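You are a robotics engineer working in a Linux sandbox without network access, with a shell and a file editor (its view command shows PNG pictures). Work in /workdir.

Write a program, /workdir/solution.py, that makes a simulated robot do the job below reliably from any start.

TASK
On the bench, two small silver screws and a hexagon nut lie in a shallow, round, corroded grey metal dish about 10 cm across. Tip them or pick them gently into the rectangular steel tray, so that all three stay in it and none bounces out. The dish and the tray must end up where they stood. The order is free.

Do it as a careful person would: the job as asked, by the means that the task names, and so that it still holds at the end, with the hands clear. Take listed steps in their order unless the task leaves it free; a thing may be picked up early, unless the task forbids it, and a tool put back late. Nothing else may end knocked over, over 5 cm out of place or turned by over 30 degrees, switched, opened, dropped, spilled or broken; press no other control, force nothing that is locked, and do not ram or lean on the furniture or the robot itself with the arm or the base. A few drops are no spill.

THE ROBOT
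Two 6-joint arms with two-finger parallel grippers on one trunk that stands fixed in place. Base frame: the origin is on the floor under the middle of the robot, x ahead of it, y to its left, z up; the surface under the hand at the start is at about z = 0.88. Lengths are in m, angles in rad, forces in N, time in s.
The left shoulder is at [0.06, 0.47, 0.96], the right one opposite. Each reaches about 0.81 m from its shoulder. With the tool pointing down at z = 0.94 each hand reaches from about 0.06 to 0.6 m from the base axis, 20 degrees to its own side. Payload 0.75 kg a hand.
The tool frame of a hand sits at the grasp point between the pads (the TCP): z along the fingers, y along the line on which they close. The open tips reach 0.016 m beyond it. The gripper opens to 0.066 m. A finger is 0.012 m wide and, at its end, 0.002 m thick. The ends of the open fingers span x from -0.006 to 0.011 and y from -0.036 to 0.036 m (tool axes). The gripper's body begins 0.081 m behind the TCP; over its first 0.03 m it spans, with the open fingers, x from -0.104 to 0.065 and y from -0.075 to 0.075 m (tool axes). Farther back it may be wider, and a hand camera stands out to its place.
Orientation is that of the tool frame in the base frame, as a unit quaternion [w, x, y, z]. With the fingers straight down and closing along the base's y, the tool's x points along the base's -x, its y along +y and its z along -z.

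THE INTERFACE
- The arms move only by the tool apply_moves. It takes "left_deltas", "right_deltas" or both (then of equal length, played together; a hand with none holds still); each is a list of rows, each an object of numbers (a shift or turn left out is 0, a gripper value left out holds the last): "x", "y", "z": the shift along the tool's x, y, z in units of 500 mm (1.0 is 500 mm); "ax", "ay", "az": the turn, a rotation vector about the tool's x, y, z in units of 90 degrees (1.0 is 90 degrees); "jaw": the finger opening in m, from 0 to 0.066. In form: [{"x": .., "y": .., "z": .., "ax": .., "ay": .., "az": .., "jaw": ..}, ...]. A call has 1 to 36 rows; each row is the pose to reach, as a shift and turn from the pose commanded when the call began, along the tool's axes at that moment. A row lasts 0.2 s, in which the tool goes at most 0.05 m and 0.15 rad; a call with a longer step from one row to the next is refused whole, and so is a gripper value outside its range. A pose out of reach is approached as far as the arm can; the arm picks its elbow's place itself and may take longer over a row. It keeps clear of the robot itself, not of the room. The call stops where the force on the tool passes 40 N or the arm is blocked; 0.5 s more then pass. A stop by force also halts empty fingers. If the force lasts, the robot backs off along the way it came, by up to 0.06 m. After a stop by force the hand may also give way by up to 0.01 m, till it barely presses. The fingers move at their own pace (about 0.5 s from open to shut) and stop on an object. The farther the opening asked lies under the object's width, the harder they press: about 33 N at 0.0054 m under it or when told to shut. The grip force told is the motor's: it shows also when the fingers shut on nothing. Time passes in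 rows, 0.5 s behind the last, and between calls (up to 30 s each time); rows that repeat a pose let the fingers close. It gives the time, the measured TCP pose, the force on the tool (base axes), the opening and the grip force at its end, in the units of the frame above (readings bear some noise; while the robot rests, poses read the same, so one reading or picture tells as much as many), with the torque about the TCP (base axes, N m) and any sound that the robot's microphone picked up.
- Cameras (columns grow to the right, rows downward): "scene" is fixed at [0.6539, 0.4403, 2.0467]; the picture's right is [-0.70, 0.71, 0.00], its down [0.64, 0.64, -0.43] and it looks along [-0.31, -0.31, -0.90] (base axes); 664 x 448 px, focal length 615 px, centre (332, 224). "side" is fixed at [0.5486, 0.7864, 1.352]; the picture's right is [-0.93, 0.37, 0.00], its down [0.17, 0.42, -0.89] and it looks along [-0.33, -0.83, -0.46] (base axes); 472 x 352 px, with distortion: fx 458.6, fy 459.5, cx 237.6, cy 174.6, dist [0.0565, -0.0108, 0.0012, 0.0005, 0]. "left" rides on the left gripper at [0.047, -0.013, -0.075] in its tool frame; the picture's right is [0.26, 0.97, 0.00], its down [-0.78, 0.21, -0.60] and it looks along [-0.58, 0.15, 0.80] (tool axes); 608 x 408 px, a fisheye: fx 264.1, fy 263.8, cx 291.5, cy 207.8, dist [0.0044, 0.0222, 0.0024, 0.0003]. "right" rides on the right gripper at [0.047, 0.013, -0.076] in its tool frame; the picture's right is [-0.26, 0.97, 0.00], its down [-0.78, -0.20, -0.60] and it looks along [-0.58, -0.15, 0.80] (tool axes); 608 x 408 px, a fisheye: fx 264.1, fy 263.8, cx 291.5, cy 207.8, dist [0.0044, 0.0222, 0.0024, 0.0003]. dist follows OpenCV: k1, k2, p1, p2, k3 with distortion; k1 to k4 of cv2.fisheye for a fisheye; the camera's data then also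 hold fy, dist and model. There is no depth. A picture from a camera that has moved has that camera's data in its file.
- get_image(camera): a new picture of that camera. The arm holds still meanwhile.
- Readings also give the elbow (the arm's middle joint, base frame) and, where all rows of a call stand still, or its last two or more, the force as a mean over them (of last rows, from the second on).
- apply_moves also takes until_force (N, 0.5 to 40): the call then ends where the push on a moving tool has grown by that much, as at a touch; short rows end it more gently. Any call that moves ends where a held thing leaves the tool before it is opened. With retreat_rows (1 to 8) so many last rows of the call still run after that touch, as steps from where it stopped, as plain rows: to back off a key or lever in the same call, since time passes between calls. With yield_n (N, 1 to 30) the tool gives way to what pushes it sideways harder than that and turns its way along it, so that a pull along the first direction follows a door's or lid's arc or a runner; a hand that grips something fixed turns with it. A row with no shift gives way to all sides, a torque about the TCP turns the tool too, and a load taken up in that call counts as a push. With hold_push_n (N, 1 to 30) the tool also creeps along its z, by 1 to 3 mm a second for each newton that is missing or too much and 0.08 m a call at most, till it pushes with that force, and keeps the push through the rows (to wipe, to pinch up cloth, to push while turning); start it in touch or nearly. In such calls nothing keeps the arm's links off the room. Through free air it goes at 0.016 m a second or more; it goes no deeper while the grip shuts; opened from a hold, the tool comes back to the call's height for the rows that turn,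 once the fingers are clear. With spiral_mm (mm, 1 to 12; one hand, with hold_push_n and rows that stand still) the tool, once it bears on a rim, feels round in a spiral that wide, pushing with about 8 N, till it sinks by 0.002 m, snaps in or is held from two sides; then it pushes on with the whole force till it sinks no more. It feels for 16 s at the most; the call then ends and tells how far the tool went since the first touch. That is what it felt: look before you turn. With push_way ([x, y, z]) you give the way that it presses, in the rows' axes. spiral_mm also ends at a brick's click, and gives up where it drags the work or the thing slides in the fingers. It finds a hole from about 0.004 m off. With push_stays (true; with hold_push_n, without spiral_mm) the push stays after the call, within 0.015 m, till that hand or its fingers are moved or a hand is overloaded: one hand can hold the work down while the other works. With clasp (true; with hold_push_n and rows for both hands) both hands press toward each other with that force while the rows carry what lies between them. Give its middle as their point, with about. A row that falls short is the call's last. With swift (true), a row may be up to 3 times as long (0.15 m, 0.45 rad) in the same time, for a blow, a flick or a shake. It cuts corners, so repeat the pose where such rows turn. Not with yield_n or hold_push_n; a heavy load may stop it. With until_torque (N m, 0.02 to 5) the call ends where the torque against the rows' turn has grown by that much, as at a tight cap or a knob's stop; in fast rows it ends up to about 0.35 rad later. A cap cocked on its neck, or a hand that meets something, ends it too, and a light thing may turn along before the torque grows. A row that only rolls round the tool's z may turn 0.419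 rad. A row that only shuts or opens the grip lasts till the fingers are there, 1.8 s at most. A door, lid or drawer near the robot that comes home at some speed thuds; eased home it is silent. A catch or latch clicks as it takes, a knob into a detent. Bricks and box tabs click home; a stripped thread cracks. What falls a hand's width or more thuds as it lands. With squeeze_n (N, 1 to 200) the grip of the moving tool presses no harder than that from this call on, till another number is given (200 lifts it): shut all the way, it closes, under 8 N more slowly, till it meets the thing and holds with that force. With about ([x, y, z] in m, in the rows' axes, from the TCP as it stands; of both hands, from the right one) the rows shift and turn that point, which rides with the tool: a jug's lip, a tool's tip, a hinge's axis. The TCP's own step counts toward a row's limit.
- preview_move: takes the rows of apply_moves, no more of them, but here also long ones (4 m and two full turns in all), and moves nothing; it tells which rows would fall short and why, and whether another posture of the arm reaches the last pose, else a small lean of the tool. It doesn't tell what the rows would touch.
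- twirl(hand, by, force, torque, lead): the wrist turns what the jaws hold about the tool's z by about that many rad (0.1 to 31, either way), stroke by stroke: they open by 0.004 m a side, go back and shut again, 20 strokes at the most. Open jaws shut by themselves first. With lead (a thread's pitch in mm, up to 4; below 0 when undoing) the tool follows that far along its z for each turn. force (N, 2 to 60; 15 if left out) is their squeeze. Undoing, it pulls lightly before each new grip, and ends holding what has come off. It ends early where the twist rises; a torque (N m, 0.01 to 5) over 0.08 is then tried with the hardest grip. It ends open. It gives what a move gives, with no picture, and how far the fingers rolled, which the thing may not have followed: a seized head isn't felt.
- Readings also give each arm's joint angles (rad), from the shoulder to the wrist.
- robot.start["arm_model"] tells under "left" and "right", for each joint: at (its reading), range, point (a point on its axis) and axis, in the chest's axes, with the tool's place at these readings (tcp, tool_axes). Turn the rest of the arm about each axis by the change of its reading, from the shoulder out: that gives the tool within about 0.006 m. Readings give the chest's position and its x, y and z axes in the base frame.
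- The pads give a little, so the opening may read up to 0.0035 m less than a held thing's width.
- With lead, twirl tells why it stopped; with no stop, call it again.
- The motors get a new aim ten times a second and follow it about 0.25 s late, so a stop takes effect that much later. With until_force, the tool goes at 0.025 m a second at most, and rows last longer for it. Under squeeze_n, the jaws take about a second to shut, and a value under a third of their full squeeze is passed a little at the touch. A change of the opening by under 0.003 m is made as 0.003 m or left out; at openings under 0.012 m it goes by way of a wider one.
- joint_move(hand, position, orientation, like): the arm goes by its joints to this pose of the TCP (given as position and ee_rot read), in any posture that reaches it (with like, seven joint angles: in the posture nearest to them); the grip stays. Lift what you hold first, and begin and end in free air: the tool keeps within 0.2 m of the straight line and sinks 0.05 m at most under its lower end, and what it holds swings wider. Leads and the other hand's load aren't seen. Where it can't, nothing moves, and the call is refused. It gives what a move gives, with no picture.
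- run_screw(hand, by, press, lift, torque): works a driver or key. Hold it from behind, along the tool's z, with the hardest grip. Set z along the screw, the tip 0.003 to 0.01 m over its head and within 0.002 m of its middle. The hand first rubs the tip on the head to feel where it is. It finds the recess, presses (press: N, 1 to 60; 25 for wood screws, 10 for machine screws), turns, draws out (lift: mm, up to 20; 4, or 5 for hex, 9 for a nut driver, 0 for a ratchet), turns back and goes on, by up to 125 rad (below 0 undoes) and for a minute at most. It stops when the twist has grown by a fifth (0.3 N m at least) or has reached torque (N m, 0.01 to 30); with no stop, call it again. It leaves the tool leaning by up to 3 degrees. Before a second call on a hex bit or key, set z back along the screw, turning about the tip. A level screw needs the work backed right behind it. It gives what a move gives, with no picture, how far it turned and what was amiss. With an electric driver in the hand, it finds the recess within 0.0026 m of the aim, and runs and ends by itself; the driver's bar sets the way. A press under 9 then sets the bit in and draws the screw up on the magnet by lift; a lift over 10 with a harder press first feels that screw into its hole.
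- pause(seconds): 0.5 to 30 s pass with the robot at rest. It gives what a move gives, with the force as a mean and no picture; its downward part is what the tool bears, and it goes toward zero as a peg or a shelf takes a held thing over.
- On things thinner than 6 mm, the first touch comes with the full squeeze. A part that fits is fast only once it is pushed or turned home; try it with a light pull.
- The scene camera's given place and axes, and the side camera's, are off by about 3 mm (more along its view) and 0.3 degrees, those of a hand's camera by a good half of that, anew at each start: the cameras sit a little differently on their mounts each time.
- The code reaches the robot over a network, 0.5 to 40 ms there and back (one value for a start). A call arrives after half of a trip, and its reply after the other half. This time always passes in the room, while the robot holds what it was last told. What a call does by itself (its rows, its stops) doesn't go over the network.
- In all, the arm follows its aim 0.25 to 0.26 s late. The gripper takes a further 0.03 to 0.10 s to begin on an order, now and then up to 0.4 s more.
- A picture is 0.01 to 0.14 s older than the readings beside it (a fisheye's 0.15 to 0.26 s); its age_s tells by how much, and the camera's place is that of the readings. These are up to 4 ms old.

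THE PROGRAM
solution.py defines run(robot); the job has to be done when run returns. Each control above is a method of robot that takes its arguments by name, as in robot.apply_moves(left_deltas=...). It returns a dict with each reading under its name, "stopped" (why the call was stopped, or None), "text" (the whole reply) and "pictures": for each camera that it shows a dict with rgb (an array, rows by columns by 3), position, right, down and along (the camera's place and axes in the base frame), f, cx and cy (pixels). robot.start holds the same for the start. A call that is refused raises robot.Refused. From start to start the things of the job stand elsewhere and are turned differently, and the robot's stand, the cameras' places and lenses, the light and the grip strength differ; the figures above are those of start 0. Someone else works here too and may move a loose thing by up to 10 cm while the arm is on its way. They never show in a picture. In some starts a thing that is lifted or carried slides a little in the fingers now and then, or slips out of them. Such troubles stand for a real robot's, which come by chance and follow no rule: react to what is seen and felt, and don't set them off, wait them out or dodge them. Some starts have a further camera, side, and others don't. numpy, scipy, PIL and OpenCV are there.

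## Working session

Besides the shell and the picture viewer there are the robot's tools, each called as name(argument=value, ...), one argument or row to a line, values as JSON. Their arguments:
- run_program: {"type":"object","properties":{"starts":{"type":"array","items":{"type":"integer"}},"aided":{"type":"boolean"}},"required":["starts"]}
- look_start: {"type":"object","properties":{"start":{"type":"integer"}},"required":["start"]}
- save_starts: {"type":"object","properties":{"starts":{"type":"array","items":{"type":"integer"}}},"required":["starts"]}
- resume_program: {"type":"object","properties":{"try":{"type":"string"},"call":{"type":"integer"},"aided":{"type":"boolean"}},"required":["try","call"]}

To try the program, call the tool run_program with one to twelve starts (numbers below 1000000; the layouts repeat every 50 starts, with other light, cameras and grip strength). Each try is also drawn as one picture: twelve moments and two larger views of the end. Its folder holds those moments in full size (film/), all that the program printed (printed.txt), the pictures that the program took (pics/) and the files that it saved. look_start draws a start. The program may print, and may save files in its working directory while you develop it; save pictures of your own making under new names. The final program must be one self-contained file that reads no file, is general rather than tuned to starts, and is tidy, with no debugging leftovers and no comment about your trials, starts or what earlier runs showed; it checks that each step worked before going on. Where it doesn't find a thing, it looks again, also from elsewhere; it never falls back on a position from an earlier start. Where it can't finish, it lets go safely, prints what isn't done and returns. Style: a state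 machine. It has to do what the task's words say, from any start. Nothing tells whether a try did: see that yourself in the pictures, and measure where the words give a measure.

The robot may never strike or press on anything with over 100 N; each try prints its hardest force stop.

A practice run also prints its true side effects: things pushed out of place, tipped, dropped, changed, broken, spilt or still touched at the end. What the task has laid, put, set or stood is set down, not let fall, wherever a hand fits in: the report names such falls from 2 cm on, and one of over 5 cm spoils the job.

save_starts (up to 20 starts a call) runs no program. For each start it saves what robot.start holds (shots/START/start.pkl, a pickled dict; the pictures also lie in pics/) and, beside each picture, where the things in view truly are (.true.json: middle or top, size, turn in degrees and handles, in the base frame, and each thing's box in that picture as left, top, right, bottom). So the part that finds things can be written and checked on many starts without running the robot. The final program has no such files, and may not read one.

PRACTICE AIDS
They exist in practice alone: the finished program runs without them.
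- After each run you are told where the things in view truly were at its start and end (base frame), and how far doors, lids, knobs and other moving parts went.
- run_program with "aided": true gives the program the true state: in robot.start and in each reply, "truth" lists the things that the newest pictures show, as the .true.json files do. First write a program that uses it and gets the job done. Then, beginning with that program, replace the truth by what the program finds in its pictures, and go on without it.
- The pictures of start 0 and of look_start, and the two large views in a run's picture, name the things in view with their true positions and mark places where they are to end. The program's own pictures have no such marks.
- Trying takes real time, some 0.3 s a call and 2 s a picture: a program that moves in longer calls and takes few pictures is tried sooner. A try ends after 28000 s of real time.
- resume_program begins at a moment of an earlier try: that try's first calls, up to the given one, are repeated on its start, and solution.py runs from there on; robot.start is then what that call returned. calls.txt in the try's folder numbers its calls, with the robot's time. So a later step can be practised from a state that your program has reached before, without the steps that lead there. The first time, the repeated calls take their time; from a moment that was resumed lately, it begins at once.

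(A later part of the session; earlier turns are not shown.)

run_program(
  starts=[117,118,121,123,124,125],
  aided=true,
)

```text
start 117: the program ran to its end; ended at 379 s after 178 calls; force stops 0; side effects: none; picture: runs/013_start117/film.png
truly, at the start (base frame, m): loose screw middle [0.437, -0.003, 0.896], turned -90.0 degrees; steel parts tray middle [0.369, 0.185, 0.891], turned 4.0 degrees; loose screw middle [0.418, -0.057, 0.896], turned 129.0 degrees; large nut middle [0.455, -0.04, 0.896], turned -90.0 degrees; corroded end plate middle [0.43, -0.03, 0.886], turned -90.0 degrees; fitted regulator middle [0.591, 0.25, 1.022], turned -90.0 degrees; shaft nut middle [0.615, 0.03, 1.026], turned -70.0 degrees; ribbed pulley middle [0.615, 0.03, 1.017], turned -70.0 degrees; pulley-up alternator middle [0.615, 0.03, 0.956], turned -70.0 degrees; bright rotor middle [0.613, -0.11, 0.929], turned -90.0 degrees; clean alternator middle [0.62, 0.25, 0.956], turned -90.0 degrees; upper right drawer middle [0.391, -0.198, 0.736], slid to 0.0 (shut 0.0, open 0.32); rusty rotor middle [0.613, -0.23, 0.929], turned -90.0 degrees; upper middle drawer middle [0.391, 0.327, 0.736], slid to 0.0 (shut 0.0, open 0.32)
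truly, at the end (base frame, m): loose screw middle [0.332, 0.185, 0.888], turned -48.0 degrees; steel parts tray middle [0.369, 0.185, 0.891], turned 4.0 degrees; loose screw middle [0.41, 0.189, 0.888], turned 158.0 degrees; large nut middle [0.371, 0.188, 0.888], turned 88.0 degrees; black screwdriver middle [0.414, 0.694, 0.892], turned -35.0 degrees; sealed white parts bag middle [0.508, 0.663, 0.904]; T-handle wrench middle [0.389, 0.837, 0.887], turned -90.0 degrees; cross-peen hammer middle [0.31, 0.865, 0.894], turned -102.0 degrees; red case latch middle [0.582, 0.824, 0.909], turned to 0.0 degrees (shut 0.0, open 80.0); flat clear wrapper middle [0.544, 0.862, 0.881], its own corners [[0.511, 0.929, 0.881], [0.494, 0.806, 0.88], [0.578, 0.794, 0.881], [0.595, 0.917, 0.881]], 100% lying open; vice handle middle [0.66, -0.616, 0.942], turned to 2160.0 degrees (shut 0.0, open 6480.0); vice jaw middle [0.66, -0.528, 0.958], slid to 0.03 (shut 0.0, open 0.09)
truly, parts that move: upper right drawer slides from 0 (shut) to 320 (open) mm: 0 at the start, 0 to 0 on the way, 0 at the end; upper middle drawer slides from 0 (shut) to 320 (open) mm: 0 at the start, 0 to 0 on the way, 0 at the end; vice handle turns from 0 (shut) to 6480 (open) degrees: 2160 at the start, 2160 to 2160 on the way, 2160 at the end; vice jaw slides from 0 (shut) to 90 (open) mm: 30 at the start, 30 to 30 on the way, 30 at the end; red case latch turns from 0 (shut) to 80 (open) degrees: 0 at the start, 0 to 0 on the way, 0 at the end; lower right drawer slides from 0 (shut) to 320 (open) mm: 0 at the start, 0 to 0 on the way, 0 at the end; lower middle drawer slides from 0 (shut) to 320 (open) mm: 0 at the start, 0 to 0 on the way, 0 at the end
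The mode is wall 0
The drop at [0.424 0.025 0.92 ]
The nut slipped out of the fingers.
The drop at [0.363 0.126 0.922]
The screw slipped out of the fingers.
Done: both screws and the nut lie in the tray.

start 118: the program ran to its end; ended at 477 s after 233 calls; force stops 0; side effects: none; picture: runs/013_start118/film.png
truly, at the start (base frame, m): loose screw middle [0.437, -0.003, 0.896], turned -90.0 degrees; steel parts tray middle [0.401, 0.108, 0.891], turned 172.0 degrees; loose screw middle [0.418, -0.057, 0.896], turned 129.0 degrees; large nut middle [0.455, -0.04, 0.896], turned -90.0 degrees; corroded end plate middle [0.43, -0.03, 0.886], turned -90.0 degrees; fitted regulator middle [0.591, 0.25, 1.022], turned -90.0 degrees; shaft nut middle [0.615, 0.03, 1.026], turned -70.0 degrees; ribbed pulley middle [0.615, 0.03, 1.017], turned -70.0 degrees; pulley-up alternator middle [0.615, 0.03, 0.956], turned -70.0 degrees; upper right drawer middle [0.391, -0.198, 0.736], slid to 0.0 (shut 0.0, open 0.32); bright rotor middle [0.613, -0.11, 0.929], turned -90.0 degrees; clean alternator middle [0.62, 0.25, 0.956], turned -90.0 degrees; rusty rotor middle [0.613, -0.23, 0.929], turned -90.0 degrees; upper middle drawer middle [0.391, 0.327, 0.736], slid to 0.0 (shut 0.0, open 0.32)
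truly, at the end (base frame, m): loose screw middle [0.399, 0.095, 0.888], turned 61.0 degrees; steel parts tray middle [0.4, 0.11, 0.891], turned 172.0 degrees; loose screw middle [0.435, 0.107, 0.888], turned 153.0 degrees; large nut middle [0.365, 0.115, 0.888], turned 158.0 degrees; black screwdriver middle [0.413, 0.694, 0.892], turned -35.0 degrees; T-handle wrench middle [0.389, 0.837, 0.887], turned -90.0 degrees; sealed white parts bag middle [0.508, 0.663, 0.904]; cross-peen hammer middle [0.31, 0.865, 0.894], turned -102.0 degrees; vice handle middle [0.66, -0.615, 0.942], turned to 2160.0 degrees (shut 0.0, open 6480.0); red case latch middle [0.581, 0.824, 0.909], turned to 0.0 degrees (shut 0.0, open 80.0); flat clear wrapper middle [0.544, 0.862, 0.881], its own corners [[0.511, 0.929, 0.881], [0.494, 0.806, 0.88], [0.578, 0.794, 0.881], [0.595, 0.918, 0.881]], 100% lying open; vice jaw middle [0.66, -0.528, 0.958], slid to 0.03 (shut 0.0, open 0.09)
truly, parts that move: upper right drawer slides from 0 (shut) to 320 (open) mm: 0 at the start, 0 to 0 on the way, 0 at the end; upper middle drawer slides from 0 (shut) to 320 (open) mm: 0 at the start, 0 to 0 on the way, 0 at the end; vice handle turns from 0 (shut) to 6480 (open) degrees: 2160 at the start, 2160 to 2160 on the way, 2160 at the end; vice jaw slides from 0 (shut) to 90 (open) mm: 30 at the start, 30 to 30 on the way, 30 at the end; red case latch turns from 0 (shut) to 80 (open) degrees: 0 at the start, 0 to 0 on the way, 0 at the end; lower right drawer slides from 0 (shut) to 320 (open) mm: 0 at the start, 0 to 0 on the way, 0 at the end; lower middle drawer slides from 0 (shut) to 320 (open) mm: 0 at the start, 0 to 0 on the way, 0 at the end
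The mode is wall 0
The drop at [0.432 0.051 0.923]
The nut slipped out of the fingers.
The drop at [0.441 0.048 0.925]
The screw slipped out of the fingers.
pick: something lies under the fingers
Done: both screws and the nut lie in the tray.

start 121: the program ran to its end; ended at 348 s after 175 calls; force stops 0; side effects: none; picture: runs/013_start121/film.png
truly, at the start (base frame, m): loose screw middle [0.437, 0.047, 0.896], turned -90.0 degrees; steel parts tray middle [0.367, 0.287, 0.891], turned 44.0 degrees; loose screw middle [0.418, -0.007, 0.896], turned 129.0 degrees; large nut middle [0.455, 0.01, 0.896], turned -90.0 degrees; corroded end plate middle [0.43, 0.02, 0.886], turned -90.0 degrees; fitted regulator middle [0.591, 0.3, 1.022], turned -90.0 degrees; regulator screw middle [0.601, 0.276, 1.009], turned -90.0 degrees; shaft nut middle [0.615, 0.08, 1.026], turned -70.0 degrees; ribbed pulley middle [0.615, 0.08, 1.017], turned -70.0 degrees; pulley-up alternator middle [0.615, 0.08, 0.956], turned -70.0 degrees; clean alternator middle [0.62, 0.3, 0.956], turned -90.0 degrees; bright rotor middle [0.613, -0.06, 0.929], turned -90.0 degrees; upper right drawer middle [0.391, -0.148, 0.736], slid to 0.0 (shut 0.0, open 0.32); rusty rotor middle [0.613, -0.18, 0.929], turned -90.0 degrees; upper middle drawer middle [0.391, 0.377, 0.736], slid to 0.0 (shut 0.0, open 0.32)
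truly, at the end (base frame, m): loose screw middle [0.336, 0.263, 0.888], turned -24.0 degrees; steel parts tray middle [0.366, 0.288, 0.891], turned 43.0 degrees; loose screw middle [0.366, 0.288, 0.888], turned -178.0 degrees; large nut middle [0.393, 0.313, 0.888], turned -86.0 degrees; sealed white parts bag middle [0.508, 0.713, 0.904]
truly, parts that move: upper right drawer slides from 0 (shut) to 320 (open) mm: 0 at the start, 0 to 0 on the way, 0 at the end; upper middle drawer slides from 0 (shut) to 320 (open) mm: 0 at the start, 0 to 0 on the way, 0 at the end; vice handle turns from 0 (shut) to 6480 (open) degrees: 2160 at the start, 2160 to 2160 on the way, 2160 at the end; lower right drawer slides from 0 (shut) to 320 (open) mm: 0 at the start, 0 to 0 on the way, 0 at the end; lower middle drawer slides from 0 (shut) to 320 (open) mm: 0 at the start, 0 to 0 on the way, 0 at the end
The mode is wall 2
The drop at [0.385 0.228 0.922]
The screw slipped out of the fingers.
The slide 368 289 42 to 343 314 42 got 346 314 42
The slide 346 314 42 to 368 289 42 got 366 289 42
Done: both screws and the nut lie in the tray.

start 123: the program ran to its end; ended at 302 s after 152 calls; force stops 0; side effects: none; picture: runs/013_start123/film.png
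truly, at the start (base frame, m): loose screw middle [0.437, -0.053, 0.896], turned -90.0 degrees; steel parts tray middle [0.386, 0.134, 0.891], turned 94.0 degrees; loose screw middle [0.418, -0.107, 0.896], turned 129.0 degrees; large nut middle [0.455, -0.09, 0.896], turned -90.0 degrees; corroded end plate middle [0.43, -0.08, 0.886], turned -90.0 degrees; fitted regulator middle [0.591, 0.2, 1.022], turned -90.0 degrees; regulator screw middle [0.601, 0.176, 1.009], turned -90.0 degrees; shaft nut middle [0.615, -0.02, 1.026], turned -70.0 degrees; ribbed pulley middle [0.615, -0.02, 1.017], turned -70.0 degrees; bright rotor middle [0.613, -0.16, 0.929], turned -90.0 degrees; regulator screw middle [0.601, 0.223, 1.009], turned -90.0 degrees; rusty rotor middle [0.613, -0.28, 0.929], turned -90.0 degrees; pulley-up alternator middle [0.615, -0.02, 0.956], turned -70.0 degrees; upper right drawer middle [0.391, -0.248, 0.736], slid to 0.0 (shut 0.0, open 0.32); clean alternator middle [0.62, 0.2, 0.956], turned -90.0 degrees; upper middle drawer middle [0.391, 0.277, 0.736], slid to 0.0 (shut 0.0, open 0.32)
truly, at the end (base frame, m): loose screw middle [0.415, 0.044, 0.884], turned -11.0 degrees; steel parts tray middle [0.386, 0.134, 0.891], turned 94.0 degrees; loose screw middle [0.389, 0.135, 0.888], turned 152.0 degrees; large nut middle [0.39, 0.099, 0.888], turned -63.0 degrees; black screwdriver middle [0.413, 0.644, 0.892], turned -35.0 degrees; sealed white parts bag middle [0.508, 0.613, 0.904]; flat clear wrapper middle [0.544, 0.812, 0.881], its own corners [[0.511, 0.879, 0.881], [0.494, 0.756, 0.88], [0.578, 0.744, 0.881], [0.595, 0.868, 0.881]], 100% lying open; vice jaw middle [0.66, -0.578, 0.958], slid to 0.03 (shut 0.0, open 0.09); vice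 handle middle [0.66, -0.665, 0.942], turned to 2160.0 degrees (shut 0.0, open 6480.0)
truly, parts that move: upper right drawer slides from 0 (shut) to 320 (open) mm: 0 at the start, 0 to 0 on the way, 0 at the end; upper middle drawer slides from 0 (shut) to 320 (open) mm: 0 at the start, 0 to 0 on the way, 0 at the end; vice jaw slides from 0 (shut) to 90 (open) mm: 30 at the start, 30 to 30 on the way, 30 at the end; vice handle turns from 0 (shut) to 6480 (open) degrees: 2160 at the start, 2160 to 2160 on the way, 2160 at the end; lower middle drawer slides from 0 (shut) to 320 (open) mm: 0 at the start, 0 to 0 on the way, 0 at the end; lower right drawer slides from 0 (shut) to 320 (open) mm: 0 at the start, 0 to 0 on the way, 0 at the end
The mode is wall 1
The drop at [0.42  0.054 0.922]
The screw slipped out of the fingers.
The drop at [0.413 0.054 0.923]
The screw slipped out of the fingers.
Done: both screws and the nut lie in the tray.

start 124: the program ran to its end; ended at 479 s after 233 calls; force stops 0; side effects: none; picture: runs/013_start124/film.png
truly, at the start (base frame, m): loose screw middle [0.437, -0.003, 0.896], turned -90.0 degrees; steel parts tray middle [0.302, 0.188, 0.891], turned -73.0 degrees; loose screw middle [0.418, -0.057, 0.896], turned 129.0 degrees; large nut middle [0.455, -0.04, 0.896], turned -90.0 degrees; corroded end plate middle [0.43, -0.03, 0.886], turned -90.0 degrees; shaft nut middle [0.615, 0.03, 1.026], turned -70.0 degrees; ribbed pulley middle [0.615, 0.03, 1.017], turned -70.0 degrees; fitted regulator middle [0.591, 0.25, 1.022], turned -90.0 degrees; regulator screw middle [0.601, 0.226, 1.009], turned -90.0 degrees; bright rotor middle [0.613, -0.11, 0.929], turned -90.0 degrees;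 pulley-up alternator middle [0.615, 0.03, 0.956], turned -70.0 degrees; upper right drawer middle [0.391, -0.198, 0.736], slid to 0.0 (shut 0.0, open 0.32); regulator screw middle [0.601, 0.273, 1.009], turned -90.0 degrees; rusty rotor middle [0.613, -0.23, 0.929], turned -90.0 degrees; clean alternator middle [0.62, 0.25, 0.956], turned -90.0 degrees
truly, at the end (base frame, m): loose screw middle [0.302, 0.186, 0.888], turned -66.0 degrees; steel parts tray middle [0.302, 0.186, 0.891], turned -73.0 degrees; loose screw middle [0.312, 0.151, 0.888], turned 150.0 degrees; large nut middle [0.289, 0.222, 0.888], turned 69.0 degrees; sealed white parts bag middle [0.508, 0.663, 0.904]; vice handle middle [0.66, -0.616, 0.942], turned to 2160.0 degrees (shut 0.0, open 6480.0)
truly, parts that move: upper right drawer slides from 0 (shut) to 320 (open) mm: 0 at the start, 0 to 0 on the way, 0 at the end; vice handle turns from 0 (shut) to 6480 (open) degrees: 2160 at the start, 2160 to 2160 on the way, 2160 at the end; vice jaw slides from 0 (shut) to 90 (open) mm: 30 at the start, 30 to 30 on the way, 30 at the end; upper middle drawer slides from 0 (shut) to 320 (open) mm: 0 at the start, 0 to 0 on the way, 0 at the end; lower middle drawer slides from 0 (shut) to 320 (open) mm: 0 at the start, 0 to 0 on the way, 0 at the end; lower right drawer slides from 0 (shut) to 320 (open) mm: 0 at the start, 0 to 0 on the way, 0 at the end
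The mode is wall 1
The drop at [0.349 0.115 0.921]
The nut slipped out of the fingers.
The drop at [0.325 0.106 0.922]
The screw slipped out of the fingers.
The slide 303 186 108 to 320 216 108 got 320 217 108
The slide 320 217 108 to 303 186 108 got 303 184 108
Done: both screws and the nut lie in the tray.

start 125: the program ran to its end; ended at 239 s after 117 calls; force stops 0; side effects: none; picture: runs/013_start125/film.png
truly, at the start (base frame, m): loose screw middle [0.437, 0.047, 0.896], turned -90.0 degrees; steel parts tray middle [0.416, 0.337, 0.891], turned -71.0 degrees; loose screw middle [0.418, -0.007, 0.896], turned 129.0 degrees; large nut middle [0.455, 0.01, 0.896], turned -90.0 degrees; corroded end plate middle [0.43, 0.02, 0.886], turned -90.0 degrees; fitted regulator middle [0.591, 0.3, 1.022], turned -90.0 degrees; regulator screw middle [0.601, 0.276, 1.009], turned -90.0 degrees; regulator screw middle [0.601, 0.323, 1.009], turned -90.0 degrees; shaft nut middle [0.615, 0.08, 1.026], turned -70.0 degrees; ribbed pulley middle [0.615, 0.08, 1.017], turned -70.0 degrees; bright rotor middle [0.613, -0.06, 0.929], turned -90.0 degrees; pulley-up alternator middle [0.615, 0.08, 0.956], turned -70.0 degrees; upper right drawer middle [0.391, -0.148, 0.736], slid to 0.0 (shut 0.0, open 0.32); clean alternator middle [0.62, 0.3, 0.956], turned -90.0 degrees; rusty rotor middle [0.613, -0.18, 0.929], turned -90.0 degrees; upper middle drawer middle [0.391, 0.377, 0.736], slid to 0.0 (shut 0.0, open 0.32)
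truly, at the end (base frame, m): loose screw middle [0.418, 0.338, 0.888], turned -40.0 degrees; steel parts tray middle [0.416, 0.337, 0.891], turned -71.0 degrees; loose screw middle [0.398, 0.381, 0.888], turned -121.0 degrees; large nut middle [0.43, 0.303, 0.888], turned -29.0 degrees; black screwdriver middle [0.413, 0.744, 0.892], turned -35.0 degrees; sealed white parts bag middle [0.508, 0.713, 0.904]; T-handle wrench middle [0.389, 0.887, 0.887], turned -90.0 degrees; vice handle middle [0.66, -0.565, 0.942], turned to 2160.0 degrees (shut 0.0, open 6480.0)
truly, parts that move: upper right drawer slides from 0 (shut) to 320 (open) mm: 0 at the start, 0 to 0 on the way, 0 at the end; upper middle drawer slides from 0 (shut) to 320 (open) mm: 0 at the start, 0 to 0 on the way, 0 at the end; vice handle turns from 0 (shut) to 6480 (open) degrees: 2160 at the start, 2160 to 2160 on the way, 2160 at the end; lower middle drawer slides from 0 (shut) to 320 (open) mm: 0 at the start, 0 to 0 on the way, 0 at the end; lower right drawer slides from 0 (shut) to 320 (open) mm: 0 at the start, 0 to 0 on the way, 0 at the end
The mode is wall 2
The drop at [0.411 0.081 0.922]
The screw slipped out of the fingers.
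Done: both screws and the nut lie in the tray.
```

```bash
cd /workdir && grep -v "lowered\|start_search ->" runs/013_start123/out.txt | cut -c1-170 | tail -n 22; grep -v "lowered\|start_search ->" runs/013_start118/out.txt | cut -c1-170 | tail -n 26
```

```text
39 pick -> carry width 0.0218 tipz 0.9202
The drop at [0.42  0.054 0.922]
The screw slipped out of the fingers.
53 check_tray -> check_dish 386 136 0.96 nut 0.82
56 check_dish -> approach screw(417 -107) 0.88 | left screw 0.88 ang 24 open 34 tilt 36 cost 0.17 rel 0.884 cost 0.24
59 approach -> pick | left screw 0.92 ang 22 open 34 tilt 36 cost 0.19 rel 0.884 cost 0.24
64 pick -> carry width 0.0216 tipz 0.9222
67 carry -> set_down width 0.0216 tipz 0.9167
71 set_down -> check_tray
80 check_tray -> check_dish 386 136 0.96 nut 0.83 screw 0.95
89 check_dish -> start_search 
101 search_bench -> approach screw(422 51) 0.73 | right screw 0.73 ang -4 open 34 tilt 27 cost 0.64 rel 0.884 cost 1.07
110 approach -> check_dish
120 check_dish -> start_search 
132 search_bench -> approach screw(423 54) 0.94 | right screw 0.94 ang 30 open 17 tilt 33 cost 1.61 rel 0.880 cost 0.00
135 approach -> pick | right screw 0.94 ang 30 open 17 tilt 33 cost 1.61 rel 0.880 cost 0.00
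140 pick -> carry width 0.0033 tipz 0.9191
The drop at [0.413 0.054 0.923]
The screw slipped out of the fingers.
148 check_tray -> check_dish 386 135 0.96 nut 0.85 screw 0.77 screw 0.72
151 check_dish -> None 
Done: both screws and the nut lie in the tray.
82 pick -> carry width 0.0216 tipz 0.9191
The drop at [0.441 0.048 0.925]
The screw slipped out of the fingers.
96 check_tray -> check_dish 405 112 1.00 screw 0.96
105 check_dish -> start_search 
117 search_bench -> approach nut(428 36) 0.87 screw(470 32) 0.84 | left nut 0.87 ang 30 open 34 tilt 9 cost 1.17 rel 0.884 cost 0.05
120 approach -> pick | left nut 0.85 ang 30 open 34 tilt 9 cost 1.17 rel 0.884 cost 0.05
125 pick -> carry width 0.0213 tipz 0.9174
128 carry -> set_down width 0.0213 tipz 0.9190
132 set_down -> check_tray
141 check_tray -> check_dish 404 112 1.02 nut 0.82 screw 0.95
150 check_dish -> start_search 
162 search_bench -> approach screw(471 30) 0.98 | left screw 0.98 ang 352 open 34 tilt 15 cost 2.63 rel 0.884 cost 0.16
165 approach -> pick | left screw 0.99 ang 352 open 34 tilt 18 cost 2.45 rel 0.884 cost 0.16
pick: something lies under the fingers
172 survey -> check_tray dish 434 -27 0.94 tray 403 111 172 1.02
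182 check_tray -> check_dish 403 112 1.01 nut 0.80 screw 0.96
191 check_dish -> start_search 
203 search_bench -> approach screw(471 30) 0.99 | right screw 0.99 ang 352 open 34 tilt 33 cost 1.24 rel 0.884 cost 0.55
212 approach -> pick | right screw 0.96 ang 340 open 34 tilt 42 cost 0.75 rel 0.884 cost 0.55
219 pick -> carry width 0.0033 tipz 0.9232
222 carry -> set_down width 0.0033 tipz 0.9168
226 set_down -> check_tray
229 check_tray -> check_dish 403 114 1.03 nut 0.86 nut 0.53 screw 0.71
232 check_dish -> None 
Done: both screws and the nut lie in the tray.
```

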